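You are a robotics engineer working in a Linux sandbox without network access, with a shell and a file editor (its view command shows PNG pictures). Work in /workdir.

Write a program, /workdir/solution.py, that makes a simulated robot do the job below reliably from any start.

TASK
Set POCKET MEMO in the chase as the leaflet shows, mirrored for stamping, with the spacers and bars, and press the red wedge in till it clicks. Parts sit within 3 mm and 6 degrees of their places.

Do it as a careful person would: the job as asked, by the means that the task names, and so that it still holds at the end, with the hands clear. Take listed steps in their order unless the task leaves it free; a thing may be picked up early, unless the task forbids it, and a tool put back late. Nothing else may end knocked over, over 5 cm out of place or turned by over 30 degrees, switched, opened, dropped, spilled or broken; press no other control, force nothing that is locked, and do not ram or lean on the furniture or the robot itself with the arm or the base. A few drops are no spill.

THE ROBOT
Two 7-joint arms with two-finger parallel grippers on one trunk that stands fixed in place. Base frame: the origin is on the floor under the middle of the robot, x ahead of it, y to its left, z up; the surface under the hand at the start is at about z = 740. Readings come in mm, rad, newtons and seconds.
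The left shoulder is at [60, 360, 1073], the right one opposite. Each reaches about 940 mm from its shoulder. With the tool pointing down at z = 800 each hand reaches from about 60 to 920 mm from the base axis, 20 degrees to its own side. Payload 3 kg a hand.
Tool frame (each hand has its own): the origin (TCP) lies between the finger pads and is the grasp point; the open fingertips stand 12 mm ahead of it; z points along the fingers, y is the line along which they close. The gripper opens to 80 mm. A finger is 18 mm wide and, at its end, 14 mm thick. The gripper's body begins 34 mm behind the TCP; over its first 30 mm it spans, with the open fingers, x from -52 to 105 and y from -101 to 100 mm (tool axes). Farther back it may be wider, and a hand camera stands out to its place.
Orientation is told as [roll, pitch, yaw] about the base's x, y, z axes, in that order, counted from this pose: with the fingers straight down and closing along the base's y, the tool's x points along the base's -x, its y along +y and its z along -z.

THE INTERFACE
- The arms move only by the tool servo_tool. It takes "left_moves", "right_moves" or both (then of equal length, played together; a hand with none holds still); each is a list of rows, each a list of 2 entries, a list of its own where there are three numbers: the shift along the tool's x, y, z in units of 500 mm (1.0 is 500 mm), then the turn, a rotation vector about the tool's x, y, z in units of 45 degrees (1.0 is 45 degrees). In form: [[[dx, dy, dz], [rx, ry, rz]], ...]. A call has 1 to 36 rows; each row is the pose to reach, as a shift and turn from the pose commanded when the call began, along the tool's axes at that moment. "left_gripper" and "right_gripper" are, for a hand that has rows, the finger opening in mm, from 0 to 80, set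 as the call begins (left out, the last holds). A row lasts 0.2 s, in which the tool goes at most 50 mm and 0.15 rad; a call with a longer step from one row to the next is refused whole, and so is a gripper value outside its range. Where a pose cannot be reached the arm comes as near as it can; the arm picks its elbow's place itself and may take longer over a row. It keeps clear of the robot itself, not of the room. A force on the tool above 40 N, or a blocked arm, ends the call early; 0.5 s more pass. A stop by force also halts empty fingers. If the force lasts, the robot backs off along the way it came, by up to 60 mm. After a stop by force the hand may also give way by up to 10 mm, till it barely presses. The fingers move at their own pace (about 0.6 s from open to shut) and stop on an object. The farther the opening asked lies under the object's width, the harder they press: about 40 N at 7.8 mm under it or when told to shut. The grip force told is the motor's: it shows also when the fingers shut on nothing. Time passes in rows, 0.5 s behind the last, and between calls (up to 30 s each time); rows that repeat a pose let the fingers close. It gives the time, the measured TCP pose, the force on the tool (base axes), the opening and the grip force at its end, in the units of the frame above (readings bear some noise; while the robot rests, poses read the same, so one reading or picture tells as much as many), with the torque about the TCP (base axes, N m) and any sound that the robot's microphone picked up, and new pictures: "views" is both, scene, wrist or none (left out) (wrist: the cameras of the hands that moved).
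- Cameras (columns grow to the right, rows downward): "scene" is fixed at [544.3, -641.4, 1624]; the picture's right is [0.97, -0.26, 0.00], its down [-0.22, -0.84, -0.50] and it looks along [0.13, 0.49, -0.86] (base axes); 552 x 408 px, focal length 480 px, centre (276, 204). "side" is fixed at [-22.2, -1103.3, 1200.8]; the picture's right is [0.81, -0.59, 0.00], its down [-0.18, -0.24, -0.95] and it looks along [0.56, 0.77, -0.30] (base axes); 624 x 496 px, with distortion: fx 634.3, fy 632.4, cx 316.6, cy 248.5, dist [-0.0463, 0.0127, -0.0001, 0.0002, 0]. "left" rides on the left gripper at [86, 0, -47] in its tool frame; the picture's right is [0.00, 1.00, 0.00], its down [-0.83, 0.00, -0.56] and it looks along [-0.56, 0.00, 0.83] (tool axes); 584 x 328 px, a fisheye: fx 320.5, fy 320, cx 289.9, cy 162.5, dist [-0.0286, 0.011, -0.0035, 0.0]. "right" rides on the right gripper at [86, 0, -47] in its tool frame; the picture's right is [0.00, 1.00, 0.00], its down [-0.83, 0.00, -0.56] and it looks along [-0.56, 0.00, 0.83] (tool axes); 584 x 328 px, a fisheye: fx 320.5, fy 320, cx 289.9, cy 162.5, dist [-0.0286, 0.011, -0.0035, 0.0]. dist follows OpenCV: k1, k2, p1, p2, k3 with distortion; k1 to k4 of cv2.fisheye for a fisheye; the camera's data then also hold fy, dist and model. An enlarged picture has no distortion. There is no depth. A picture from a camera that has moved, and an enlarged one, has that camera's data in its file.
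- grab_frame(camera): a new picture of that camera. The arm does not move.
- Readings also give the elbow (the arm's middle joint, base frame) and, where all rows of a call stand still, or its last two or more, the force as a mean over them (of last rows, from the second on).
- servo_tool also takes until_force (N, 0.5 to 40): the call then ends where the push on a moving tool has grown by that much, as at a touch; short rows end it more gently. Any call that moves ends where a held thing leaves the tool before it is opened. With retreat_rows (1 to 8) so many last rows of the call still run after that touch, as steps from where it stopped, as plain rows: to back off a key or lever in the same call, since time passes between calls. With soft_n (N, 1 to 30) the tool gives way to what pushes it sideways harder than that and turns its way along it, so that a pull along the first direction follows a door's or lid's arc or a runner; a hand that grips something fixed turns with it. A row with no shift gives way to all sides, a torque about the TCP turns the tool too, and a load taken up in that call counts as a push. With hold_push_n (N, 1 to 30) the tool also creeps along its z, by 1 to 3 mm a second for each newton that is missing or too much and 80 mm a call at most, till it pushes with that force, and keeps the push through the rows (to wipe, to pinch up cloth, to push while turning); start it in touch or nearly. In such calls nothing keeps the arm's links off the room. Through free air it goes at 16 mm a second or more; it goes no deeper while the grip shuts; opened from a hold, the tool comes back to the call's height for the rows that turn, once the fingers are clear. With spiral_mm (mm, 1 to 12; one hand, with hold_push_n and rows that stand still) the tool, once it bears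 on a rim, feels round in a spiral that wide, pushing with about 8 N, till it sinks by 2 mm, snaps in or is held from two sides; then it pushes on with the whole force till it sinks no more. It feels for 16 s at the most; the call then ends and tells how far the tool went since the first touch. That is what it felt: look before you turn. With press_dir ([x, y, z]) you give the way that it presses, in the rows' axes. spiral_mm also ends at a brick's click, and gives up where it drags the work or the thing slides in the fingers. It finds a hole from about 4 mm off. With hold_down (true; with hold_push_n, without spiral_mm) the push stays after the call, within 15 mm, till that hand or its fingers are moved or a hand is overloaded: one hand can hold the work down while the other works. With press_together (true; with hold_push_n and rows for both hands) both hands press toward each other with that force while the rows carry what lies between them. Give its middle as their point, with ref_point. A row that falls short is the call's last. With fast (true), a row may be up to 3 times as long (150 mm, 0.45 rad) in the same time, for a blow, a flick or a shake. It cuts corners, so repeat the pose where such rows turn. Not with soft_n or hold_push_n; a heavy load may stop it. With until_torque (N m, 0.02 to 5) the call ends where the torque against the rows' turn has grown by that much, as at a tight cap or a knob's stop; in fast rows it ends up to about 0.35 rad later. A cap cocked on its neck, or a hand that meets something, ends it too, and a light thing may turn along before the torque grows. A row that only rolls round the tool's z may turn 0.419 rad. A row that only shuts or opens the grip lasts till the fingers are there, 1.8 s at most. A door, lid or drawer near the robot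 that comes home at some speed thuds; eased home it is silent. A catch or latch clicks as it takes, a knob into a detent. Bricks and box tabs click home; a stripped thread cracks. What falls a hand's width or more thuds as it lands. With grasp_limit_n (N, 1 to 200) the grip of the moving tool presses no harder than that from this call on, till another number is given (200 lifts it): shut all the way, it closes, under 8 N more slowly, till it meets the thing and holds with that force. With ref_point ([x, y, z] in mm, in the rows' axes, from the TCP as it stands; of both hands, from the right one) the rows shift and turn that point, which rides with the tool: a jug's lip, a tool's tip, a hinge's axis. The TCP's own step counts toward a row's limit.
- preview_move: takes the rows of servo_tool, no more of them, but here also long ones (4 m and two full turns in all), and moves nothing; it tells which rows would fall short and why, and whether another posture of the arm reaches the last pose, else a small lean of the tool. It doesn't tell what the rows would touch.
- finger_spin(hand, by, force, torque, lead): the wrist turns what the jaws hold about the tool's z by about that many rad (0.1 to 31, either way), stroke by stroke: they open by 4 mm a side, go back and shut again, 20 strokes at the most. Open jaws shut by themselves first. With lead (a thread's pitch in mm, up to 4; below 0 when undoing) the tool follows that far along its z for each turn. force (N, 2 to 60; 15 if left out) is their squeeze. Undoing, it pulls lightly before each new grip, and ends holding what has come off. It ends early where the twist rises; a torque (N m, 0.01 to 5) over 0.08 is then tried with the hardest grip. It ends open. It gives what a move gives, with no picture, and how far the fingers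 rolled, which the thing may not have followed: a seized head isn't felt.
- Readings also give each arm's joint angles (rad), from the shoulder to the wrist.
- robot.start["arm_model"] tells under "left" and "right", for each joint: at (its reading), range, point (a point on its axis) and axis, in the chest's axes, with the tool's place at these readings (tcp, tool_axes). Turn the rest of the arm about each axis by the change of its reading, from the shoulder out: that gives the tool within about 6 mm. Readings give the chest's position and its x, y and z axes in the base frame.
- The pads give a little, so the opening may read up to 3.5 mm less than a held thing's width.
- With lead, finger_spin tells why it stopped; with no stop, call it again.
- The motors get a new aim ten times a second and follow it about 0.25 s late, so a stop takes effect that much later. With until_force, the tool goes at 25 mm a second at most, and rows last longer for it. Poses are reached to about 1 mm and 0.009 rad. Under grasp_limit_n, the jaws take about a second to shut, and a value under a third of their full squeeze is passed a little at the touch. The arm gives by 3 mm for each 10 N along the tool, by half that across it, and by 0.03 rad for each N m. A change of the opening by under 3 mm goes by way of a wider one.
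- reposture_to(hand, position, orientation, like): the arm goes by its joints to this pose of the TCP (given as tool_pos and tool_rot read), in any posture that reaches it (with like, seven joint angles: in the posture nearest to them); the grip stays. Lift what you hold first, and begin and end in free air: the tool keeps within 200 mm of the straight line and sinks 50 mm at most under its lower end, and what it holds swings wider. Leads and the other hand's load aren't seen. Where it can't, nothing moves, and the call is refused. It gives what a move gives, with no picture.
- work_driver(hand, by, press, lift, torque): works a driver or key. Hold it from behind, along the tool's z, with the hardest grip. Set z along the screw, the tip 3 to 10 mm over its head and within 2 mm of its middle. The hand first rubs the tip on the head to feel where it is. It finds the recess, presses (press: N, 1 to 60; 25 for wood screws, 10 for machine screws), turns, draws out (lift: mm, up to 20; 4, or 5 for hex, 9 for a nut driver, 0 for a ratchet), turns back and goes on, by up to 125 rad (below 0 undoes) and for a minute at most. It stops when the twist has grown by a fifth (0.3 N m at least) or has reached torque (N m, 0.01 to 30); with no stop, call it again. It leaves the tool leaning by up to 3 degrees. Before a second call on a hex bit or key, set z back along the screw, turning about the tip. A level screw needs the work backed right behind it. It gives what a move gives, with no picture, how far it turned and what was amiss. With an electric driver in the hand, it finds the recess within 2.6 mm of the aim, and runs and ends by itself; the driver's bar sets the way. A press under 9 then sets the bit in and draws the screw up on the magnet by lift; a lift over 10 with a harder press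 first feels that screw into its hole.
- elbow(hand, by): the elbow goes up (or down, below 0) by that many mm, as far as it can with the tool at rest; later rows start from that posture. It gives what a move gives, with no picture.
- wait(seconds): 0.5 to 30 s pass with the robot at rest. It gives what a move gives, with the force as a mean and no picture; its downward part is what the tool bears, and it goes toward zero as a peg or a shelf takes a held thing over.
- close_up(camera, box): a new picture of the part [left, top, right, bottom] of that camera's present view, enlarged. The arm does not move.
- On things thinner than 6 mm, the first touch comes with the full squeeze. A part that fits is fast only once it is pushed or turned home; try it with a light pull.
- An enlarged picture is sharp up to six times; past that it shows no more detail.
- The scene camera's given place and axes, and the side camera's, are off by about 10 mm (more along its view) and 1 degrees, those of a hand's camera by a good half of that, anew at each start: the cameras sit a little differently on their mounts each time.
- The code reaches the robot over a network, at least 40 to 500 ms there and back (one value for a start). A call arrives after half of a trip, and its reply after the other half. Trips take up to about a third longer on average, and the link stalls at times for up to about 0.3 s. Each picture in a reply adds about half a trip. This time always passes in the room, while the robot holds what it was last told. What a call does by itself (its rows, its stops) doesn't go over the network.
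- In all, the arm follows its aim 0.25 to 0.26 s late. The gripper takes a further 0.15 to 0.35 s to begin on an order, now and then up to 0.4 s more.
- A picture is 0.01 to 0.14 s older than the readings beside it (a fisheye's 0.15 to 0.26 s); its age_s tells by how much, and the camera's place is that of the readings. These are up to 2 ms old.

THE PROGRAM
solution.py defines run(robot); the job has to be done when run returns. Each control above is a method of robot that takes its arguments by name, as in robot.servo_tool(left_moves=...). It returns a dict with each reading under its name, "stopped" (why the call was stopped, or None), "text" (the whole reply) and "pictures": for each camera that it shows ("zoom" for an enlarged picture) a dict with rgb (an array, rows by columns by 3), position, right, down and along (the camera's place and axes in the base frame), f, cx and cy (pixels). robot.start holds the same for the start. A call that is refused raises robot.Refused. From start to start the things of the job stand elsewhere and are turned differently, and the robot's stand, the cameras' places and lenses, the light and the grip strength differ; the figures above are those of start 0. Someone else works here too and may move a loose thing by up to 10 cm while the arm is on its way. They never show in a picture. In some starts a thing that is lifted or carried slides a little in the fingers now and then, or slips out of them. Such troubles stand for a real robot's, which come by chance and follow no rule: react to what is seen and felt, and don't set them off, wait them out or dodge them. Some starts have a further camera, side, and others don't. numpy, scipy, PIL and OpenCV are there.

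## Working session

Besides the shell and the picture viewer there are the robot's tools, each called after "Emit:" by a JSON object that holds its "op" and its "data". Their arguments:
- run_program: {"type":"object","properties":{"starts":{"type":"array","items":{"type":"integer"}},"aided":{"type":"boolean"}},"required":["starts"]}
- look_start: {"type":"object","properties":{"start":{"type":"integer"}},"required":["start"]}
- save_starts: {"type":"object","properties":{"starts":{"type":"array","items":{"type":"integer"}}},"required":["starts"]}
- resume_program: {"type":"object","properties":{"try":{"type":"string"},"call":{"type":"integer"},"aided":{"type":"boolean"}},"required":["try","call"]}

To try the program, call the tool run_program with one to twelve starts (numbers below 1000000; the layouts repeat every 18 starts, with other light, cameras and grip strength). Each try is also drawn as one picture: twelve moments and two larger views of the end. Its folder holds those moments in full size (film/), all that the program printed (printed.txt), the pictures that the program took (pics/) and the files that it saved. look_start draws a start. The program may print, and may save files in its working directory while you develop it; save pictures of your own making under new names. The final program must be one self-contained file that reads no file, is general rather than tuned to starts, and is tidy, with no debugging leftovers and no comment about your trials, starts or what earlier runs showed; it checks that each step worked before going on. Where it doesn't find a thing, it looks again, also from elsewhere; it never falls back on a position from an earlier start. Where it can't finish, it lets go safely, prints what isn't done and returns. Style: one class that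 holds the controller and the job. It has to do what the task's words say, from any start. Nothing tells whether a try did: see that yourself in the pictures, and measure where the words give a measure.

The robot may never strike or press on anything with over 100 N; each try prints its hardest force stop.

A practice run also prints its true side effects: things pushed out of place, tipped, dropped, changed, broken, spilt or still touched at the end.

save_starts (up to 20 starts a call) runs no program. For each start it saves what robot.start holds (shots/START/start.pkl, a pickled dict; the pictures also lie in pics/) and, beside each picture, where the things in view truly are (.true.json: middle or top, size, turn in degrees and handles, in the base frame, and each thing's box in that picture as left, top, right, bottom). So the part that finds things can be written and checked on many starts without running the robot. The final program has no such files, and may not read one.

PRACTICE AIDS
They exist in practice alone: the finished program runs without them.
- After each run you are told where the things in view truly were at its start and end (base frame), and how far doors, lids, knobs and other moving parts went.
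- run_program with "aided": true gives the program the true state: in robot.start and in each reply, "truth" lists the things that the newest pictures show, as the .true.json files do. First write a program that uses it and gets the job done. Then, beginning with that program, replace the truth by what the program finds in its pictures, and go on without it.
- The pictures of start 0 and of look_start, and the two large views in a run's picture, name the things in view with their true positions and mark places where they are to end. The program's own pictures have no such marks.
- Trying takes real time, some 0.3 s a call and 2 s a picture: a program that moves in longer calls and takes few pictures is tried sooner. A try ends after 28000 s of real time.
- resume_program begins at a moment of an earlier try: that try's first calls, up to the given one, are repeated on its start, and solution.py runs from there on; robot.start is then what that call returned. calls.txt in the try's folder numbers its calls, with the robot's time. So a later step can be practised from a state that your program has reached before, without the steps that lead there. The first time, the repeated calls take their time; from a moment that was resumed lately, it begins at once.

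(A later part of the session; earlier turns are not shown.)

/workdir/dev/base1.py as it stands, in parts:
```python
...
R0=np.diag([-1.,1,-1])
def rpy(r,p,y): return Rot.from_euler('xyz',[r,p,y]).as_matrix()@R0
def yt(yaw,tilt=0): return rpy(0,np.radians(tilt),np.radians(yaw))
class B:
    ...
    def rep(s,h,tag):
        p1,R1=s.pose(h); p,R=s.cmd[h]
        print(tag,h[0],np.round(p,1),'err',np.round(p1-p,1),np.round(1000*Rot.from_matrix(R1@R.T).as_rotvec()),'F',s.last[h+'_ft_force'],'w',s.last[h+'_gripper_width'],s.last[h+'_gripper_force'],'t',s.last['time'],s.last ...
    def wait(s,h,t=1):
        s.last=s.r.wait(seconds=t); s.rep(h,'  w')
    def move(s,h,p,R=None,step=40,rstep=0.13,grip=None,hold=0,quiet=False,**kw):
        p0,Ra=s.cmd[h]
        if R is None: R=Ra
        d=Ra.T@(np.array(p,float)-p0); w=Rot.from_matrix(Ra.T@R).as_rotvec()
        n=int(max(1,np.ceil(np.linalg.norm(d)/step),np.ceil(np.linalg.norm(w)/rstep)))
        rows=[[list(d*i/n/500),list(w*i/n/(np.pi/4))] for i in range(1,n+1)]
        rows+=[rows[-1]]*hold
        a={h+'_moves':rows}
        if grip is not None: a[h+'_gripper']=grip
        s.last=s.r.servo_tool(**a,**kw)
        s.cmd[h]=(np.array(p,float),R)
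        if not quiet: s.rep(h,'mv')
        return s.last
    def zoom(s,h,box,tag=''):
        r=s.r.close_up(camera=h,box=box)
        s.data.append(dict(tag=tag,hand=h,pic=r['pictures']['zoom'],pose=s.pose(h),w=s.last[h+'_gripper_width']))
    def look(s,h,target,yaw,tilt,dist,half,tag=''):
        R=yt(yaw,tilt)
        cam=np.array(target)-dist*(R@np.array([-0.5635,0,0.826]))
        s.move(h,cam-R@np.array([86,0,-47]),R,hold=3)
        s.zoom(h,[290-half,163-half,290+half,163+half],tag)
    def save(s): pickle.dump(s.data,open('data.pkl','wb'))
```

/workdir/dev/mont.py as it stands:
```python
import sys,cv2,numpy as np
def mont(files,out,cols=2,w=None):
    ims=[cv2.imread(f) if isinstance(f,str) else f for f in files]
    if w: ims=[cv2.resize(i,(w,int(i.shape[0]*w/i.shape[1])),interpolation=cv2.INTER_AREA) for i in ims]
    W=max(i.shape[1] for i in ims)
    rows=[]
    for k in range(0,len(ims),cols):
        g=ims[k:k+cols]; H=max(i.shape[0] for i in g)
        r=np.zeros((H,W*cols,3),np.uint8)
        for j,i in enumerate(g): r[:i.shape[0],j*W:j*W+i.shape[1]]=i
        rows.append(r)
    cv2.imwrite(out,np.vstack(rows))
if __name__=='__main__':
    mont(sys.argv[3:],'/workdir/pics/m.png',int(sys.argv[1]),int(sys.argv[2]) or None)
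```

Emit:
{"op": "run_program", "data": {"starts": [18], "aided": true}}

```text
start 18: the program ran to its end; ended at 129 s after 83 calls; force stops 0; side effects: none; picture: runs/005_start18/film.png
truly, at the start (base frame, mm): letter p type middle [583.0, -154.0, 752.0], turned 12.0 degrees; letter o type middle [938.0, -380.0, 752.0], turned -124.0 degrees; letter c type middle [855.0, -12.0, 752.0], turned 173.0 degrees; letter k type middle [834.0, -441.0, 752.0], turned -73.0 degrees; letter e type middle [535.0, -13.0, 752.0], turned 36.0 degrees; letter t type middle [686.0, -413.0, 752.0], turned 72.0 degrees; blank spacer middle [619.0, -372.0, 748.0], turned -37.0 degrees; letter m type middle [552.0, -71.0, 752.0], turned -179.0 degrees; letter e type middle [688.0, 342.0, 752.0], turned -59.0 degrees; letter m type middle [601.0, -37.0, 752.0], turned 62.0 degrees; letter o type middle [599.0, -331.0, 752.0], turned 123.0 degrees; blank spacer middle [736.0, 300.0, 748.0], turned 177.0 degrees; wide bar middle [637.0, 279.0, 747.0], turned 146.0 degrees; narrow bar middle [655.0, -480.0, 747.0], turned 174.0 degrees; locking wedge middle [745.0, -425.0, 748.0], turned -37.0 degrees; type galley middle [750.0, 115.0, 744.0], turned -90.0 degrees
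truly, at the end (base frame, mm): letter p type middle [583.0, -154.0, 752.0], turned 12.0 degrees; letter o type middle [938.0, -380.0, 752.0], turned -124.0 degrees; letter c type middle [855.0, -12.0, 752.0], turned 173.0 degrees; letter k type middle [834.0, -441.0, 752.0], turned -73.0 degrees; letter e type middle [535.0, -13.0, 752.0], turned 36.0 degrees; letter t type middle [686.0, -413.0, 752.0], turned 72.0 degrees; blank spacer middle [619.0, -372.0, 748.0], turned -37.0 degrees; letter m type middle [552.0, -71.0, 752.0], turned -179.0 degrees; letter e type middle [688.0, 342.0, 752.0], turned -59.0 degrees; letter m type middle [601.0, -37.0, 752.0], turned 62.0 degrees; letter o type middle [587.0, -270.0, 752.0], turned 122.0 degrees; blank spacer middle [736.0, 300.0, 748.0], turned 177.0 degrees; wide bar middle [637.0, 279.0, 747.0], turned 146.0 degrees; narrow bar middle [655.0, -480.0, 747.0], turned 174.0 degrees; locking wedge middle [745.0, -425.0, 748.0], turned -37.0 degrees; type galley middle [750.0, -275.0, 744.0], turned -90.0 degrees
[ 599.  -330.5  831.9] err [-16.1   0.  -36.7] [  -2. -241.    0.] F [0.1, 0.9, 0.1] w 10.0 0.1 t 98.7 
mv r [ 658.7 -373.   820.9] err [-15.    0.  -22.9] [   2. -236.    7.] F [-0.6, -0.2, 0.1] w 10.0 0.0 t 102.5 
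mv r [ 619.  -371.5  831.9] err [-16.    0.1 -31.5] [  -2. -243.    2.] F [-0.1, -0.6, -0.2] w 10.0 0.0 t 106.4 
mv r [ 725.7 -414.   820.9] err [-17.7  -0.3  -7.5] [  -2. -243.    3.] F [-0.6, -0.2, -0.2] w 10.0 0.1 t 110.3 
mv r [ 686.  -412.5  831.9] err [-18.3   0.  -16.3] [  -0. -242.   -4.] F [-0.4, -0.1, 0.0] w 10.0 0.0 t 114.2 
mv r [ 783.7 -425.   820.9] err [-19.    1.3   6.5] [  -3. -241.    4.] F [0.0, -0.4, 0.1] w 10.0 0.0 t 118.1 
mv r [ 744.  -423.5  831.9] err [-20.4   0.2  -2.8] [   2. -241.    1.] F [-0.1, 0.9, -0.3] w 10.0 0.1 t 122.0 
mv r [ 835.5 -441.   831.9] err [-21.6  -0.2  18.5] [  -2. -239.    4.] F [0.5, 0.4, 0.1] w 10.0 0.1 t 125.8 
mv r [ 835.  -440.   831.9] err [-22.5   0.7  18. ] [  -0. -243.    1.] F [-0.2, -0.5, 0.9] w 10.0 0.1 t 128.5
```

```bash
cd /workdir; cut -c1-75 runs/005_start18/printed.txt | head -42
```

```text
mv l [ 450.  350. 1000.] err [ 0.1  2.3 -1.5] [-4. -3. -0.] F [0.4, -0.7, 0
  w l [ 450.  350. 1000.] err [ 0.4  2.  -1.4] [0. 0. 2.] F [0.0, -0.6, 0.1
mv r [720. -80. 860.] err [-0.2  0.7 -1.3] [-4.  4.  0.] F [0.4, 0.3, -0.6]
  w r [720. -80. 860.] err [ 0.2 -0.1 -0.8] [ 2. -2.  0.] F [0.5, 0.5, -0.1
  w r [720. -80. 860.] err [ 0.2 -0.1 -0.8] [ 2. -2.  0.] F [1.0, -0.4, -0.
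  w r [720. -80. 860.] err [ 0.2 -0.1 -0.8] [ 2. -2.  0.] F [0.0, 0.4, -0.1
mv r [720. -80. 830.] err [-1.5  0.8  0.1] [ 2. -2.  2.] F [0.7, 0.0, -1.0]
  w r [720. -80. 830.] err [-1.5  0.7  0.3] [ 2. -2.  0.] F [0.4, -0.1, -0.
  w r [720. -80. 830.] err [-1.5  0.7  0.2] [ 2. -2.  0.] F [0.4, 0.1, -0.5
mv r [720.3 -80.  830. ] err [-1.3 -0.2 -0.6] [ 2. -2.  0.] F [-0.2, -0.2, 
mv r [720.6 -80.  830. ] err [-1.6 -0.2 -0.5] [ 2. -2.  0.] F [0.6, 0.4, 0.
mv r [720.9 -80.  830. ] err [-1.   0.3 -0.6] [ 2. -2.  0.] F [0.0, 0.2, 0.
mv r [721.2 -80.  830. ] err [-1.8 -0.2 -0.6] [ 2. -2.  0.] F [-0.2, 0.6, 0
  w r [721.2 -80.  830. ] err [-1.9 -0.3 -0.6] [ 2. -2.  0.] F [-0.2, -0.4,
mv r [721.2 -79.5 830. ] err [-1.2  0.  -0.9] [ 2. -2.  0.] F [-0.2, 0.3, 0
mv r [721.2 -79.  830. ] err [-0.6  0.2 -1.1] [2. 0. 0.] F [0.0, -0.1, 0.0]
mv r [721.2 -78.5 830. ] err [-1.1  0.6 -0.8] [ 2. -2.  0.] F [-0.3, 0.4, 0
mv r [721.2 -78.  830. ] err [-1.   0.   0.1] [ 2. -2.  0.] F [0.6, -0.4, -
mv r [721.2 -78.5 830. ] err [-0.6 -0.3  0.3] [ 2. -2.  0.] F [0.7, 0.8, -0
mv r [721.2 -79.  830. ] err [-0.6  0.2  0.3] [ 2. -2.  0.] F [0.6, -0.1, -
mv r [721.2 -79.5 830. ] err [-0.6  0.7  0.3] [ 2. -2.  0.] F [-0.3, -0.1, 
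mv r [721.2 -80.  830. ] err [-0.4 -0.5 -0.6] [ 2. -2.  0.] F [-0.1, -0.1, 
mv r [721.2 -80.  826. ] err [-0.3 -0.4 -0.5] [ 2. -2.  0.] F [-0.9, 0.9, 0
mv r [721.2 -80.  822. ] err [-0.4 -0.4 -0.5] [ 2. -2.  0.] F [0.2, 0.6, -0
mv r [721.2 -80.  818. ] err [-0.1 -0.3 -0.3] [ 2. -2.  0.] F [-0.4, -1.3, 
mv r [721.2 -80.  814. ] err [ 0.8 -0.9 -1.2] [ 2. -2.  0.] F [-0.1, 0.5, 0
  w r [721.2 -80.  814. ] err [ 0.8 -0.9 -1.1] [ 2. -2.  0.] F [-0.1, 0.1, 
mv r [ 722.  -101.1  864.9] err [-1.8 -1.3  0.7] [ 2. -2.  0.] F [0.0, -0.1
mv r [722.  -36.  857.9] err [-1.9 -1.2  0.5] [ 1. -1.  1.] F [0.3, -0.7, 0
mv r [678.  -80.  857.9] err [ 0.1 -0.1  0.4] [ 2. -2. -1.] F [-0.4, -0.8, 
mv r [716.3 -74.3 866.6] err [-0.6  0.3 -0.6] [-2.  1. -1.] F [-0.4, 0.3, -
mv r [720.8 -81.2 866.9] err [-0.4 -0.2  0.3] [-0.  0.  2.] F [0.5, -0.5, -
mv r [700.9 -80.  864.9] err [-0.   0.7  1.2] [-2.  0.  0.] F [-0.8, -0.7, 
mv r [766.  -80.  857.9] err [-26.5   1.    2.7] [   0. -240.    0.] F [-0.
mv r [ 729.6 -123.3  857.9] err [-26.1  -0.3  -7.4] [   1. -241.    3.] F [
mv r [718.3 -59.3 864.9] err [-26.4   1.1  -9.3] [   2. -240.    3.] F [0.1
mv r [718.3 -59.3 864.9] err [-26.4   1.1  -9.3] [   2. -240.    3.] F [-0.
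mv r [718.3 -59.3 864.9] err [-26.5   1.1  -9.3] [   2. -240.    3.] F [-0.
mv r [718.3 -59.3 864.9] err [-26.5   1.1  -9.3] [   2. -240.    3.] F [0.0
mv r [ 622.7 -154.   820.9] err [-12.9   0.7 -31.8] [   0. -240.    0.] F [
mv r [ 583.  -152.5  831.9] err [-16.3  -0.3 -40.8] [  -2. -239.    2.] F [
mv r [640.7 -37.  820.9] err [-15.3   1.9 -27.1] [  -2. -238.    1.] F [-0.
```

```bash
cd /workdir; grep -n "766" runs/005_start18/printed.txt | cut -c1-250; cat > dev/vis0.py <<'EOF'
import numpy as np, cv2, pickle
from scipy.spatial.transform import Rotation as Rot
from scipy.optimize import least_squares
from scipy import ndimage as ndi
np.set_printoptions(suppress=True,linewidth=200,precision=3)
class View:
    def __init__(s,pic):
        s.rgb=pic['rgb']; s.f=pic['f']; s.c=np.array([pic['cx'],pic['cy']])
        R=np.array([pic['right'],pic['down'],pic['along']]).T
        s.R0=Rot.from_matrix(R).as_matrix(); s.p0=np.array(pic['position'],float); s.set(np.zeros(6))
        s.im=cv2.GaussianBlur(s.rgb.astype(np.float32),(0,0),0.8)
    def set(s,m):
        s.p=s.p0+s.R0@m[:3]; s.R=s.R0@Rot.from_rotvec(m[3:6]).as_matrix(); return s
    def proj(s,P):
        q=(np.asarray(P)-s.p)@s.R
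        return s.c+s.f*q[...,:2]/q[...,2:]
def place(pose,P):
    x,y,z,a=pose; c,s=np.cos(a),np.sin(a)
    return np.asarray(P)@np.array([[c,s,0],[-s,c,0],[0,0,1]])+[x,y,z]
def measure(v,A,Bq,r):
    a,b=v.proj(A),v.proj(Bq); d=b-a; L=np.linalg.norm(d,axis=1); n=np.c_[-d[:,1],d[:,0]]/L[:,None]
    t=np.linspace(0,1,12); o=np.arange(-r,r+.1,.5)
    pts=a[:,None,None]+d[:,None,None]*t[None,:,None,None]+n[:,None,None]*o[None,None,:,None]
    sh=pts.shape[:3]; pts=pts.reshape(-1,len(o),2).astype(np.float32)
    prof=cv2.remap(v.im,pts[...,0],pts[...,1],cv2.INTER_LINEAR,borderMode=cv2.BORDER_REPLICATE).reshape(*sh,3).mean(1)
    g=np.linalg.norm(np.gradient(prof,axis=1),axis=2)*2
    k=np.clip(g.argmax(1),1,len(o)-2); i=np.arange(len(k))
    den=g[i,k-1]-2*g[i,k]+g[i,k+1]; off=o[k]+.5*np.clip(.5*(g[i,k-1]-g[i,k+1])/np.minimum(den,-1e-6),-1,1)
    mid=v.proj((A+Bq)/2)
    ok=(g[i,k]>2)&(abs(off)<r-.6)&(mid>3).all(1)&(mid<np.array(v.rgb.shape[1::-1])-3).all(1)
    return mid+n*off[:,None],n,ok,g[i,k]
EOF
cat > dev/cal0.py <<'EOF'
from vis0 import *
from mont import mont
D=pickle.load(open('/workdir/runs/005_start18/data.pkl','rb'))
V=[View(d['pic']) for d in D if d['tag']=='chase']
def edges(g):
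    W,Dp,w,d,oy=g
    E=[]
    for (a,b,o) in ((W/2,Dp/2,0),(w/2,d/2,oy)):
        c=np.array([[a,b+o,0],[-a,b+o,0],[-a,-b+o,0],[a,-b+o,0]])
        for i in range(4):
            for t in np.linspace(.06,.83,8): E.append([c[i]+(c[(i+1)%4]-c[i])*t,c[i]+(c[(i+1)%4]-c[i])*(t+.11)])
    return np.array(E)
def unpack(x): return x[:6],x[6:10],x[10:15]
x=np.r_[np.zeros(6),720,-80,759,-np.pi/2,123,109,100,85,0]
def draw(x):
    ims=[]
    for v in V:
        m,pose,g=unpack(x); v.set(m); E=place(pose,edges(g)); im=v.rgb[:,:,::-1].copy()
        for e in v.proj(E): cv2.circle(im,tuple(np.round(e.mean(0)*16).astype(int)),20,(0,0,255),-1,cv2.LINE_AA,4)
        ims.append(im)
    mont(ims[:9:2]+ims[7:8],'/workdir/pics/m.png',3,450)
for it,r in enumerate((30,20,12,8,5,4,3,3)):
    obs=[]
    m,pose,g=unpack(x)
    for v in V:
        E=place(pose,edges(g)); o=measure(v.set(m),E[:,0],E[:,1],r)
        ok=o[2]
        if it<4:
            mid=E.mean(1); d=E[:,1]-E[:,0]; n=np.c_[d[:,1],-d[:,0]]; ok=ok&(((v.p-mid)[:,:2]*n).sum(1)<0)&(np.arange(64)<32)
        obs.append((o[0],o[1],ok))
    x0=x.copy()
    def res(x,split=False):
        m,pose,g=unpack(x); P=place(pose,edges(g)).mean(1)
        R=[((v.set(m).proj(P)-q)*n).sum(1)*ok for v,(q,n,ok) in zip(V,obs)]
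        if split: return np.array(R)
        return np.r_[np.concatenate(R),(x-x0)*np.r_[[.03]*3,[10]*3,.01,.01,.05,1,[.1]*5]]
    x=least_squares(res,x,loss='cauchy',f_scale=r/6).x
    print(r,x,np.median(abs(res(x)[res(x)!=0])))
print(np.median(res(x,True).reshape(9,8,8),axis=2).round(1))
draw(x); np.save('cal18.npy',x)
EOF
cd dev; python3 cal0.py
```

```text
34:mv r [766.  -80.  857.9] err [-26.5   1.    2.7] [   0. -240.    0.] F [-0.5, -0.5, -0.3] w 79.8 0.1 t 54.9 
30 [  0.684  -0.31   31.3     0.006   0.012   0.005 719.438 -80.849 758.502  -1.576 105.794  94.383 100.     85.      0.   ] 2.3576884634907014
20 [  0.18   -1.24   20.503   0.003   0.017  -0.005 719.081 -80.614 757.987  -1.562 114.007 101.579 100.     85.      0.   ] 0.7707784203659049
12 [  0.349  -1.254  11.69    0.004   0.016  -0.011 718.889 -80.577 758.219  -1.557 119.84  106.519 100.     85.      0.   ] 0.3845761581856467
8 [  0.615  -1.26    9.704   0.004   0.015  -0.011 718.848 -80.554 758.291  -1.557 121.14  107.614 100.     85.      0.   ] 0.2609495688878704
5 [  0.92   -1.515   7.009   0.002   0.014  -0.01  718.838 -80.516 758.236  -1.558 123.004 109.272  99.248  85.011  -0.098] 0.321265438184378
4 [  1.037  -1.404   3.882   0.003   0.013  -0.012 718.833 -80.533 758.199  -1.556 125.171 111.195 100.682  86.511  -0.091] 0.34318023906230216
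3 [  1.131  -1.361   2.688   0.003   0.013  -0.011 718.838 -80.515 758.178  -1.558 126.007 111.937 101.334  87.103  -0.08 ] 0.3271926338459483
3 [  1.151  -1.376   2.408   0.003   0.013  -0.01  718.837 -80.512 758.188  -1.558 126.194 112.105 101.476  87.231  -0.084] 0.3128296965826969
[[-0.1 -0.5  0.   0.9 -0.1  1.  -0.  -0. ]
 [ 0.4 -0.   0.1  0.2  0.   0.3  0.2 -0.3]
 [ 0.3 -0.9 -0.5  0.1 -0.7 -0.5 -1.1  0. ]
 [-0.2 -0.2 -0.5 -0.5 -0.5  0.6  0.6 -0.3]
 [ 0.   0.1  0.1  0.5  0.5  1.4 -0.1 -0.7]
 [-0.2 -0.2  0.3  0.4  0.3 -0.1 -0.1 -0. ]
 [ 0.7  0.   0.   0.   1.3  0.  -0.2  0. ]
 [-0.2 -0.  -0.2 -0.5  0.1  0.4 -0.1 -0.4]
 [-0.6  1.1  0.9 -1.2  0.1 -0.1  0.6  0.1]]
```

View /workdir/pics/m.png

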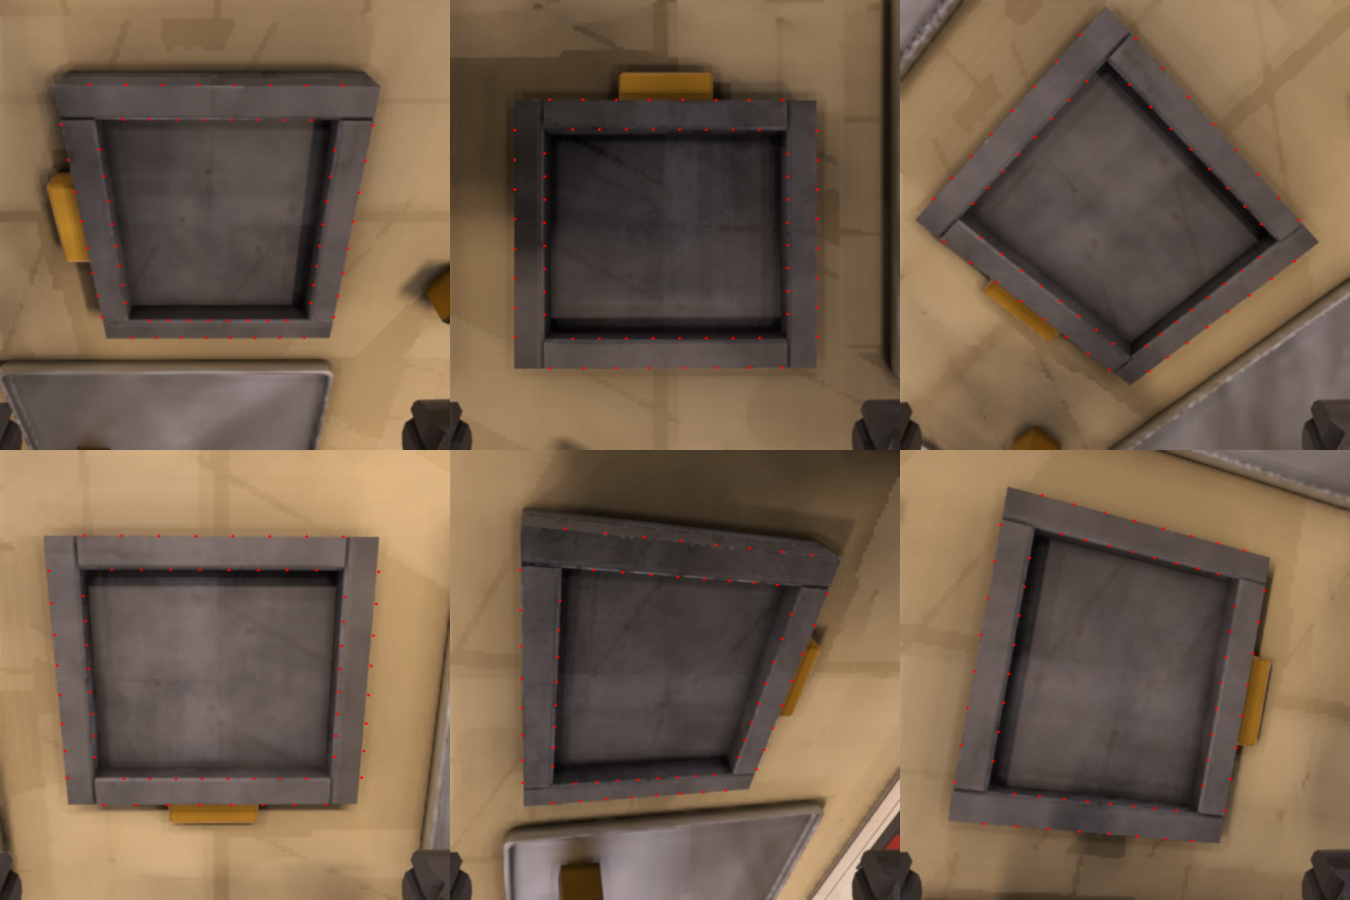

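```bash
cd /workdir; python3 - <<'EOF'
s=open('dev/base1.py').read()
s=s.replace("""        if not quiet: s.rep(h,'mv')
""","""        if not quiet: s.rep(h,'mv')
        p1,R1=s.pose(h)
        if s.last['stopped'] or np.linalg.norm(p1-p)>5 or Rot.from_matrix(R1@R.T).magnitude()>.03:
            s.cmd[h]=(p1,R1); print('   resync',[l for l in s.last['text'].split('\\n') if not l.startswith(('left_','right_','chest','time'))])
""")
s+='''    def true(s,*names):
        r=s.r.grab_frame(camera='right')
        print([(t['name'],t['centre'],t['yaw'],t['tilt'],t['foot_top_z']) for t in r['truth'] if any(n in t['name'] for n in names)])
        return [t for t in r['truth'] if any(n in t['name'] for n in names)]
'''
open('dev/base1.py','w').write(s)
EOF
cat dev/base1.py > solution.py; cat >> solution.py <<'EOF'
def run(robot):
    b=B(robot)
    b.move('left',[450,350,1000],rpy(0,0,0))
    h='right'
    c=[720,-80,755]
    for yaw,tilt,d,half in [(0,0,300,90),(0,0,160,160),(90,0,160,160),(90,34,160,160),(180,34,300,90),(180,0,190,140)]:
        b.look(h,c,yaw,tilt,d,half,'chase')
    b.look(h,[583,-154,755],170,30,150,45,'p')
    b.look(h,[583,-154,755],192,0,130,45,'p')
    t=b.true('letter p')[0]; x,y,_=t['centre']
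    for w in (80,36):
        b.move(h,[x,y,800],yt(t['yaw']+180),grip=w,hold=6); b.zoom(h,[110,150,470,328] if w>40 else [190,190,390,328],'fingers')
    b.move(h,[x,y,740+15.5+12],step=8,hold=2)
    b.zoom(h,[210,170,370,328],'pre')
    b.move(h,[x,y,740+15.5+12],grip=0,hold=6)
    b.move(h,[x,y,810],step=15,hold=2)
    b.zoom(h,[210,170,370,328],'held')
    b.move(h,[735,-110,800],yt(90),hold=2)
    b.zoom(h,[170,90,410,328],'held')
    b.move(h,[735,-110,778],step=8)
    b.move(h,[735,-110,765],step=1,until_force=3)
    b.true('letter p','chase')
    z=b.cmd[h][0][2]+2
    b.move(h,[735,-110,z],hold=2)
    b.move(h,[735,-128,z],step=1,until_force=3); b.wait(h)
    b.true('letter p','chase')
    for i in range(4):
        b.move(h,b.cmd[h][0]+[0,-.7,0],hold=3)
    b.true('letter p','chase')
    b.zoom(h,[170,90,410,328],'held')
    b.move(h,b.cmd[h][0]+[0,6,0],hold=3)
    b.move(h,b.cmd[h][0]+[25,0,0],step=1,until_force=3); b.wait(h)
    b.true('letter p','chase')
    for i in range(4):
        b.move(h,b.cmd[h][0]+[.7,0,0],hold=3)
    b.true('letter p','chase')
    b.zoom(h,[170,90,410,328],'held')
    b.move(h,b.cmd[h][0]+[-3,0,0],hold=3)
    b.move(h,b.cmd[h][0],grip=28,hold=6)
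    b.look(h,c,90,0,160,160,'chase2')
    b.true('letter p','chase')
    b.save()
    print(' '*1500)
EOF
```

```text
(no output)
```

Emit:
{"op": "run_program", "data": {"starts": [0], "aided": true}}

```text
start 0: the program ran to its end; ended at 83 s after 57 calls; force stops 0; side effects: none; picture: runs/006_start0/film.png
truly, at the start (base frame, mm): letter p type middle [583.0, -154.0, 752.0], turned 12.0 degrees; letter o type middle [937.0, -380.0, 752.0], turned -124.0 degrees; letter c type middle [855.0, -12.0, 752.0], turned 173.0 degrees; letter k type middle [834.0, -441.0, 752.0], turned -73.0 degrees; letter e type middle [535.0, -13.0, 752.0], turned 36.0 degrees; letter t type middle [686.0, -414.0, 752.0], turned 72.0 degrees; blank spacer middle [619.0, -373.0, 748.0], turned -37.0 degrees; letter m type middle [552.0, -71.0, 752.0], turned -179.0 degrees; letter e type middle [688.0, 342.0, 752.0], turned -59.0 degrees; letter m type middle [601.0, -37.0, 752.0], turned 62.0 degrees; letter o type middle [599.0, -332.0, 752.0], turned 123.0 degrees; blank spacer middle [736.0, 299.0, 748.0], turned 177.0 degrees; wide bar middle [637.0, 278.0, 747.0], turned 146.0 degrees; narrow bar middle [654.0, -480.0, 747.0], turned 174.0 degrees; locking wedge middle [744.0, -425.0, 748.0], turned -37.0 degrees; type galley middle [750.0, 115.0, 744.0], turned -90.0 degrees
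truly, at the end (base frame, mm): letter p type middle [750.0, -119.0, 760.0], turned -90.0 degrees; letter o type middle [937.0, -380.0, 752.0], turned -124.0 degrees; letter c type middle [855.0, -12.0, 752.0], turned 173.0 degrees; letter k type middle [834.0, -441.0, 752.0], turned -73.0 degrees; letter e type middle [535.0, -13.0, 752.0], turned 36.0 degrees; letter t type middle [686.0, -414.0, 752.0], turned 72.0 degrees; blank spacer middle [619.0, -373.0, 748.0], turned -37.0 degrees; letter m type middle [552.0, -71.0, 752.0], turned -179.0 degrees; letter e type middle [688.0, 342.0, 752.0], turned -59.0 degrees; letter m type middle [601.0, -37.0, 752.0], turned 62.0 degrees; letter o type middle [599.0, -332.0, 752.0], turned 123.0 degrees; blank spacer middle [736.0, 299.0, 748.0], turned 177.0 degrees; wide bar middle [637.0, 278.0, 747.0], turned 146.0 degrees; narrow bar middle [654.0, -480.0, 747.0], turned 174.0 degrees; locking wedge middle [744.0, -425.0, 748.0], turned -37.0 degrees; type chase middle [728.0, -81.0, 749.0], turned -90.0 degrees
-90.0, 0, [740.0, 759.0])]
mv r [ 752.2 -118.7  777. ] err [0.  0.7 0.8] [-0.  1.  1.] F [-2.2, -0.6, 0.3] w 21.2 40.2 t 71.2 
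mv r [ 752.9 -118.7  777. ] err [-0.6  0.7  0.8] [-0.  3.  1.] F [-3.4, -0.8, -1.2] w 21.2 39.7 t 72.8 
mv r [ 753.6 -118.7  777. ] err [-0.2  0.7  0.7] [-0.  3.  1.] F [-4.4, 0.8, -0.2] w 21.2 40.2 t 74.3 
mv r [ 754.3 -118.7  777. ] err [-0.9  0.7  0.6] [-0.  3.  1.] F [-4.2, 0.3, -0.2] w 21.2 39.4 t 75.8 
[('letter p type', [753.0, -119.0, 762.0], -90.0, 0, [751.0, 774.0]), ('type chase', [728.0, -81.0, 749.0], -90.0, 0, [740.0, 759.0])]
mv r [ 751.3 -118.7  777. ] err [0.5 0.2 0.6] [0. 0. 0.] F [-0.2, -0.1, -0.9] w 21.2 39.9 t 78.0 
mv r [ 751.3 -118.7  777. ] err [0.4 0.2 0.5] [0. 0. 0.] F [0.3, -0.9, 0.2] w 28.0 0.0 t 80.5 
mv r [720.  -84.2 840.2] err [-0.4  0.9 -0.8] [-2. -3.  2.] F [-0.3, 0.2, -0.6] w 28.0 0.0 t 82.2 
[('letter p type', [750.0, -119.0, 760.0], -90.0, 0, [748.0, 771.0]), ('type chase', [728.0, -81.0, 749.0], -90.0, 0, [740.0, 759.0])]
```

```bash
cd /workdir; cut -c1-330 runs/006_start0/printed.txt | sed -n '9,36p'; python3 - <<'EOF'
import sys,pickle; sys.path.insert(0,'/workdir/dev')
from mont import mont
D=pickle.load(open('/workdir/runs/006_start0/data.pkl','rb'))
mont([d['pic']['rgb'][:,:,::-1] for d in D[7:]],'/workdir/pics/m.png',3,450)
EOF
```

```text
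mv r [ 570.5 -156.6  815.4] err [-0.2  0.  -0.7] [ 3. -3. -2.] F [-0.3, -0.3, -0.5] w 79.9 0.0 t 26.6 
[('letter p type', [583.0, -154.0, 752.0], 12.0, 0, [740.0, 763.0])]
mv r [ 583. -154.  800.] err [ 0.1  0.1 -1.2] [ 0. -2. -2.] F [0.5, -0.1, 0.9] w 79.9 0.1 t 29.4 
mv r [ 583. -154.  800.] err [ 0.1  0.1 -1.2] [ 0. -2. -2.] F [0.2, 0.5, 0.7] w 36.0 0.0 t 32.3 
mv r [ 583.  -154.   767.5] err [-0.8 -0.1 -0.6] [ 0. -2. -2.] F [0.5, -0.3, -0.2] w 36.0 0.0 t 34.8 
mv r [ 583.  -154.   767.5] err [-0.8 -0.1 -0.6] [ 0. -2. -2.] F [-0.2, 0.1, 0.2] w 21.2 40.4 t 37.6 
mv r [ 583. -154.  810.] err [-0.7 -0.2  0.1] [ 0.  0. -2.] F [0.9, -1.1, -0.7] w 21.2 39.8 t 39.4 
mv r [ 735. -110.  800.] err [ 0.   0.8 -1.2] [-0.  4.  2.] F [-0.9, -0.5, -0.3] w 21.2 39.6 t 43.6 
mv r [ 735. -110.  778.] err [ 0.4  0.7 -0.6] [-0.  2.  3.] F [0.1, -0.2, -0.8] w 21.2 39.9 t 45.3 
mv r [ 735. -110.  765.] err [ 0.2 -0.2 10.2] [-0.  2.  1.] F [0.1, -0.6, 0.5] w 21.2 40.3 t 47.2 stopped in row 6 (right hand): the force on the tool changed by as much as was asked; the commanded pose now lies on the row's line, as far along as the tool got
   resync ["right joints allow a turn about the tool's z of: [3.665, -2.793]", "stopped in row 6 (right hand): the force on the tool changed by as much as was asked; the commanded pose now lies on the row's line, as far along as the tool got"]
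[('letter p type', [735.0, -111.0, 760.0], -90.0, 0, [748.0, 771.0]), ('type chase', [727.0, -80.0, 749.0], -90.0, 0, [740.0, 759.0])]
mv r [ 735.  -110.   777.2] err [0.2 0.  0. ] [-0.  2.  0.] F [0.3, 1.1, -1.0] w 21.2 40.1 t 48.9 
mv r [ 735.  -128.   777.2] err [-0.6  7.   0.1] [1. 0. 2.] F [0.3, 1.8, -0.7] w 21.2 40.1 t 52.5 stopped in row 15 (right hand): the force on the tool changed by as much as was asked; the commanded pose now lies on the row's line, as far along as the tool got
   resync ["right joints allow a turn about the tool's z of: [3.665, -2.793]", "stopped in row 15 (right hand): the force on the tool changed by as much as was asked; the commanded pose now lies on the row's line, as far along as the tool got"]
  w r [ 734.4 -121.   777.3] err [-0.1  0.  -0.2] [0. 0. 0.] F [0.0, -0.3, -0.6] w 21.2 40.5 t 54.3 
[('letter p type', [734.0, -122.0, 762.0], -90.0, 0, [750.0, 774.0]), ('type chase', [727.0, -80.0, 749.0], -90.0, 0, [740.0, 759.0])]
mv r [ 734.4 -121.7  777.3] err [-0.1  0.7 -0.2] [0. 0. 0.] F [-0.4, 1.4, -0.4] w 21.2 39.9 t 56.1 
mv r [ 734.4 -122.4  777.3] err [ 0.4  1.3 -0.2] [2. 2. 0.] F [-1.2, 2.5, -0.5] w 21.2 39.7 t 57.6 
mv r [ 734.4 -123.1  777.3] err [ 0.   1.9 -0.1] [4. 0. 0.] F [-0.2, 4.4, -0.2] w 21.2 39.9 t 59.2 
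mv r [ 734.4 -123.8  777.3] err [0.  1.8 0.3] [4. 0. 0.] F [-0.3, 4.5, 0.1] w 21.2 39.8 t 60.7 
[('letter p type', [734.0, -123.0, 762.0], -90.0, 0, [750.0, 774.0]), ('type chase', [727.0, -81.0, 749.0], -90.0, 0, [740.0, 759.0])]
mv r [ 734.4 -117.8  777.3] err [ 0.7 -0.7 -0.2] [-1.  1. -1.] F [-0.3, 0.3, -1.0] w 21.2 40.1 t 62.9 
mv r [ 759.4 -117.8  777.3] err [-7.9 -0.9 -0.3] [-1. -0. -1.] F [-0.4, -0.3, -0.6] w 21.2 40.0 t 67.7 stopped in row 20 (right hand): the force on the tool changed by as much as was asked; the commanded pose now lies on the row's line, as far along as the tool got
   resync ["right joints allow a turn about the tool's z of: [3.665, -2.793]", "stopped in row 20 (right hand): the force on the tool changed by as much as was asked; the commanded pose now lies on the row's line, as far along as the tool got"]
  w r [ 751.5 -118.7  777. ] err [-0.1  0.1 -0.1] [-0.  1. -0.] F [1.3, 1.4, -0.7] w 21.2 40.4 t 69.4 
[('letter p type', [751.0, -120.0, 762.0], -90.0, 0, [750.0, 773.0]), ('type chase', [727.0, -81.0, 749.0], -90.0, 0, [740.0, 759.0])]
mv r [ 752.2 -118.7  777. ] err [0.  0.7 0.8] [-0.  1.  1.] F [-2.2, -0.6, 0.3] w 21.2 40.2 t 71.2 
```

View /workdir/pics/m.png

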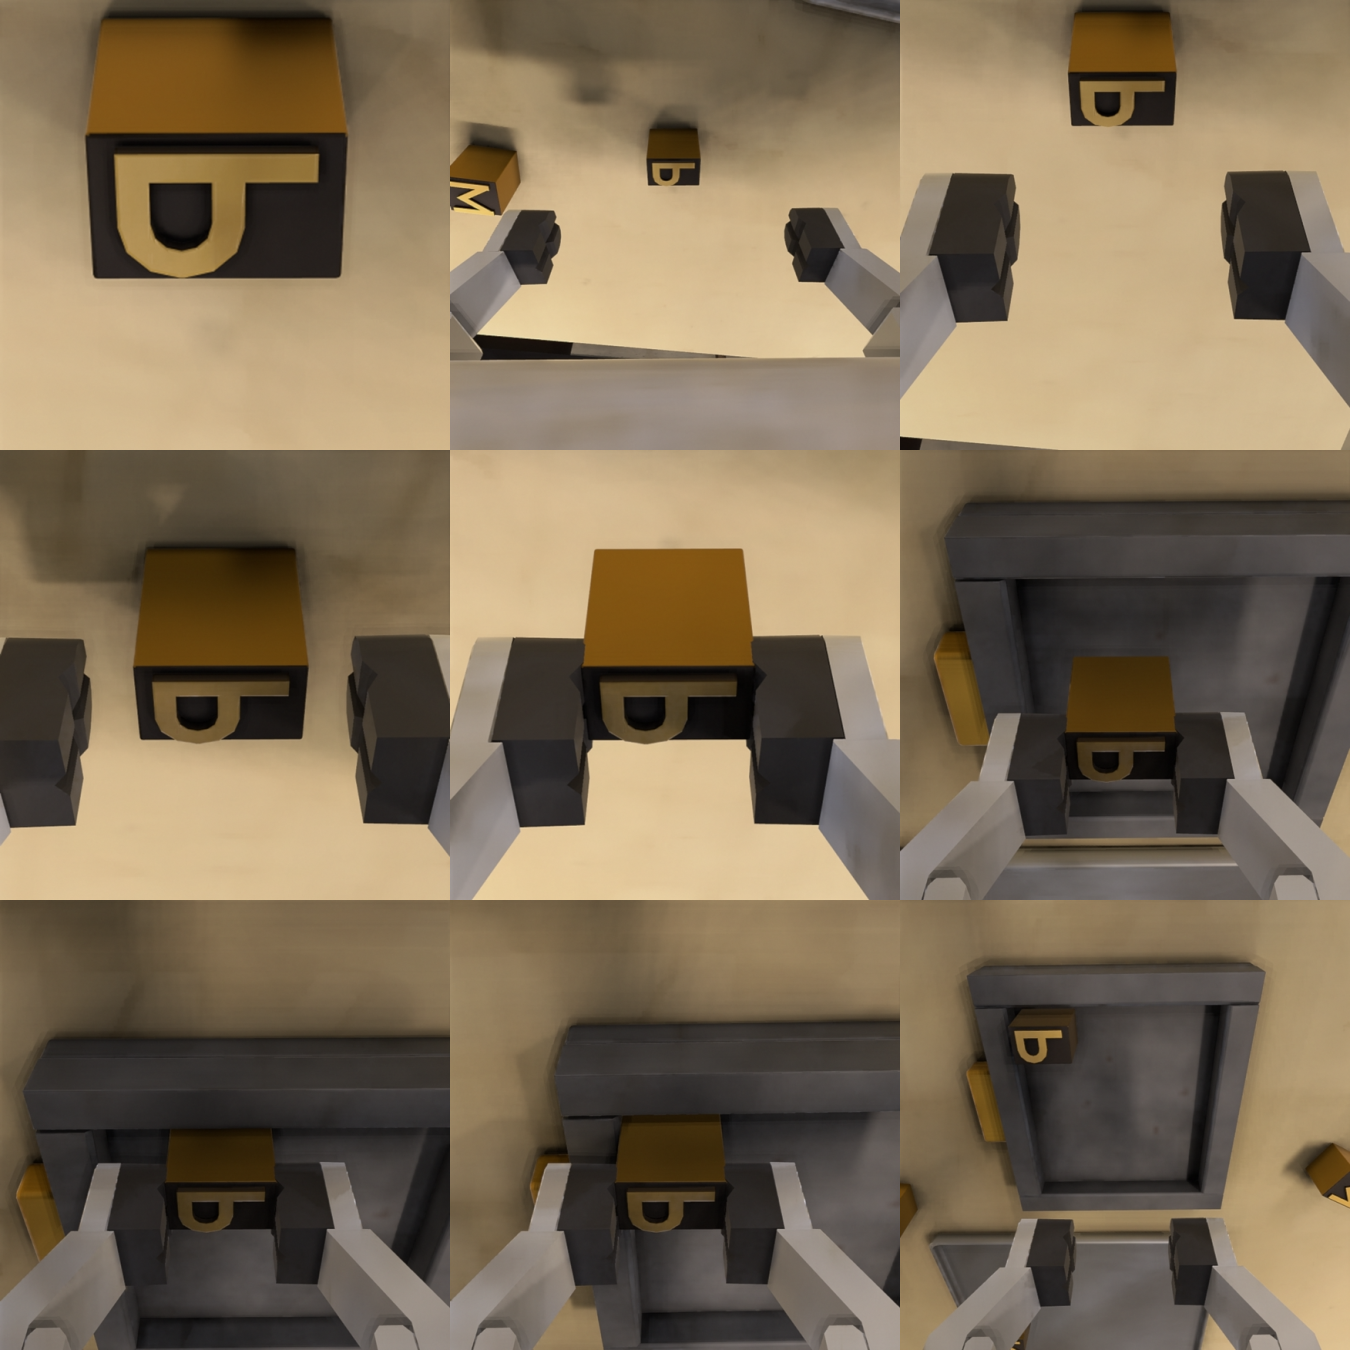

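```bash
cd /workdir/dev; sed -e 's#005_start18#006_start0#; s#reshape(9,8,8)#reshape(-1,8,8)#; s#cal18#cal0#; s#\[\.1\]\*5#[100 if it<4 else .1]*5#; s#(30,20,12,8,5,4,3,3)#(20,12,8,5,4,3,3,3,3)#' cal0.py > cal1.py; python3 cal1.py | tail -10
cat > fit0.py <<'EOF'
from vis0 import *
D=pickle.load(open('/workdir/runs/006_start0/data.pkl','rb'))
m=np.load('cal0.npy')[:6]
def boxedges(w,d,h):
    E=[];N=[]
    c=np.array([[w,d,0],[-w,d,0],[-w,-d,0],[w,-d,0]])/2; nn=np.array([[0,1,0],[-1,0,0],[0,-1,0],[1,0,0.]]); z=np.array([0,0,1.])
    for i in range(4):
        j=(i+1)%4
        for a,b,n1,n2 in ((c[i]+z*h,c[j]+z*h,z,nn[i]),(c[i],c[j],-z,nn[i]),(c[j],c[j]+z*h,nn[i],nn[j])):
            for t in (.1,.37,.64): E.append([a+(b-a)*t,a+(b-a)*(t+.26)]); N.append([n1,n2])
    return np.array(E),np.array(N)
V=[View(d['pic']).set(m) for d in D[6:10]]
x=np.array([583,-154,740,np.radians(12),15,22,22.])
for it,r in enumerate((24,16,10,6,4,3)):
    obs=[]
    for v in V:
        E,N=boxedges(*x[4:]); E=place(x[:4],E); N=place([0,0,0,x[3]],N); o=measure(v,E[:,0],E[:,1],r*v.f/2000+1.5)
        d=v.p-E.mean(1); d/=np.linalg.norm(d,axis=1)[:,None]
        obs.append((o[0],o[1],o[2]&((N*d[:,None]).sum(2).max(1)>.15)))
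    x0=x.copy()
    def res(x):
        P=place(x[:4],boxedges(*x[4:])[0]).mean(1)
        return np.r_[np.concatenate([((v.proj(P)-q)*n).sum(1)*ok for v,(q,n,ok) in zip(V,obs)]),(x-x0)*.1]
    x=least_squares(res,x,loss='cauchy',f_scale=r/5).x
    print(x,np.degrees(x[3]),np.median(abs(res(x)[res(x)!=0])))
for d in D[:3]+D[-3:]:
    v=View(d['pic']); p,R=d['pose']; print(R.T@(v.p-p), R.T@(v.set(m).p-p), Rot.from_matrix(R.T@v.R0).as_euler('xyz',degrees=True), Rot.from_matrix(R.T@v.R).as_euler('xyz',degrees=True))
EOF
python3 fit0.py
```

```text
3 [  1.125   6.248 -11.953   0.008   0.001   0.005 719.796 -79.12  758.483  -1.569 122.935 109.025  98.99   85.279  -0.141] 0.3266746134506252
3 [  1.076   6.257 -11.941   0.008   0.001   0.006 719.812 -79.121 758.443  -1.57  122.933 109.04   98.999  85.292  -0.141] 0.3029007139906019
3 [  1.096   6.255 -11.963   0.008   0.001   0.006 719.803 -79.118 758.463  -1.57  122.945 109.037  99.002  85.289  -0.141] 0.3214545137978878
3 [  1.083   6.255 -11.951   0.008   0.001   0.006 719.809 -79.121 758.448  -1.57  122.941 109.041  98.999  85.293  -0.14 ] 0.3095807814709358
[[-0.8 -0.9  0.1  0.2  0.1 -0.3 -0.1 -0.1]
 [-0.5  0.1  0.  -0.5  0.7  0.7 -0.1 -0.5]
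 [-0.5 -0.4 -0.2  0.5 -0.3  1.1 -0.1 -0.9]
 [ 0.1 -0.  -0.2  0.1  0.3  0.2  0.3  0.2]
 [ 0.1 -0.5  0.2  0.7 -0.  -0.   0.2  0.3]
 [ 0.7  0.3  0.4 -0.1 -1.3  0.9  0.  -0.2]]
[ 583.103 -153.555  737.748    0.204   12.575   21.826   25.395] 11.711159379190534 0.6409624485556056
[ 583.038 -153.527  737.745    0.204   12.63    21.888   25.349] 11.710926562477292 0.6482310987469703
[ 583.251 -153.464  737.87     0.203   12.28    21.87    25.378] 11.607129616611473 0.4843550049759838
[ 583.093 -153.497  737.772    0.205   12.556   21.858   25.423] 11.755511885371886 0.5576325785542453
[ 583.064 -153.506  737.761    0.205   12.606   21.852   25.419] 11.765694157610577 0.519938585303399
[ 583.056 -153.511  737.752    0.205   12.619   21.845   25.428] 11.746942873881826 0.3645126515185245
[ 86.1   0.8 -46.8] [ 87.671   1.862 -60.199] [-34.311   0.089  89.983] [-33.872   0.332  90.245]
[ 86.1   0.4 -47. ] [ 87.666   1.462 -60.4  ] [-34.291   0.091  90.   ] [-33.851   0.335  90.262]
[ 85.2     0.417 -46.8  ] [ 86.768   1.521 -60.196] [-34.303  -0.088  90.011] [-33.864   0.155  90.273]
[ 85.166   0.567 -46.725] [ 86.736   1.672 -60.121] [-34.309  -0.096  90.001] [-33.87    0.148  90.263]
[ 85.099   0.608 -47.098] [ 86.676   1.701 -60.493] [-34.336  -0.046  89.956] [-33.896   0.198  90.217]
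[ 85.193   0.646 -47.032] [ 86.767   1.756 -60.427] [-34.33   -0.109  90.041] [-33.891   0.135  90.302]
```

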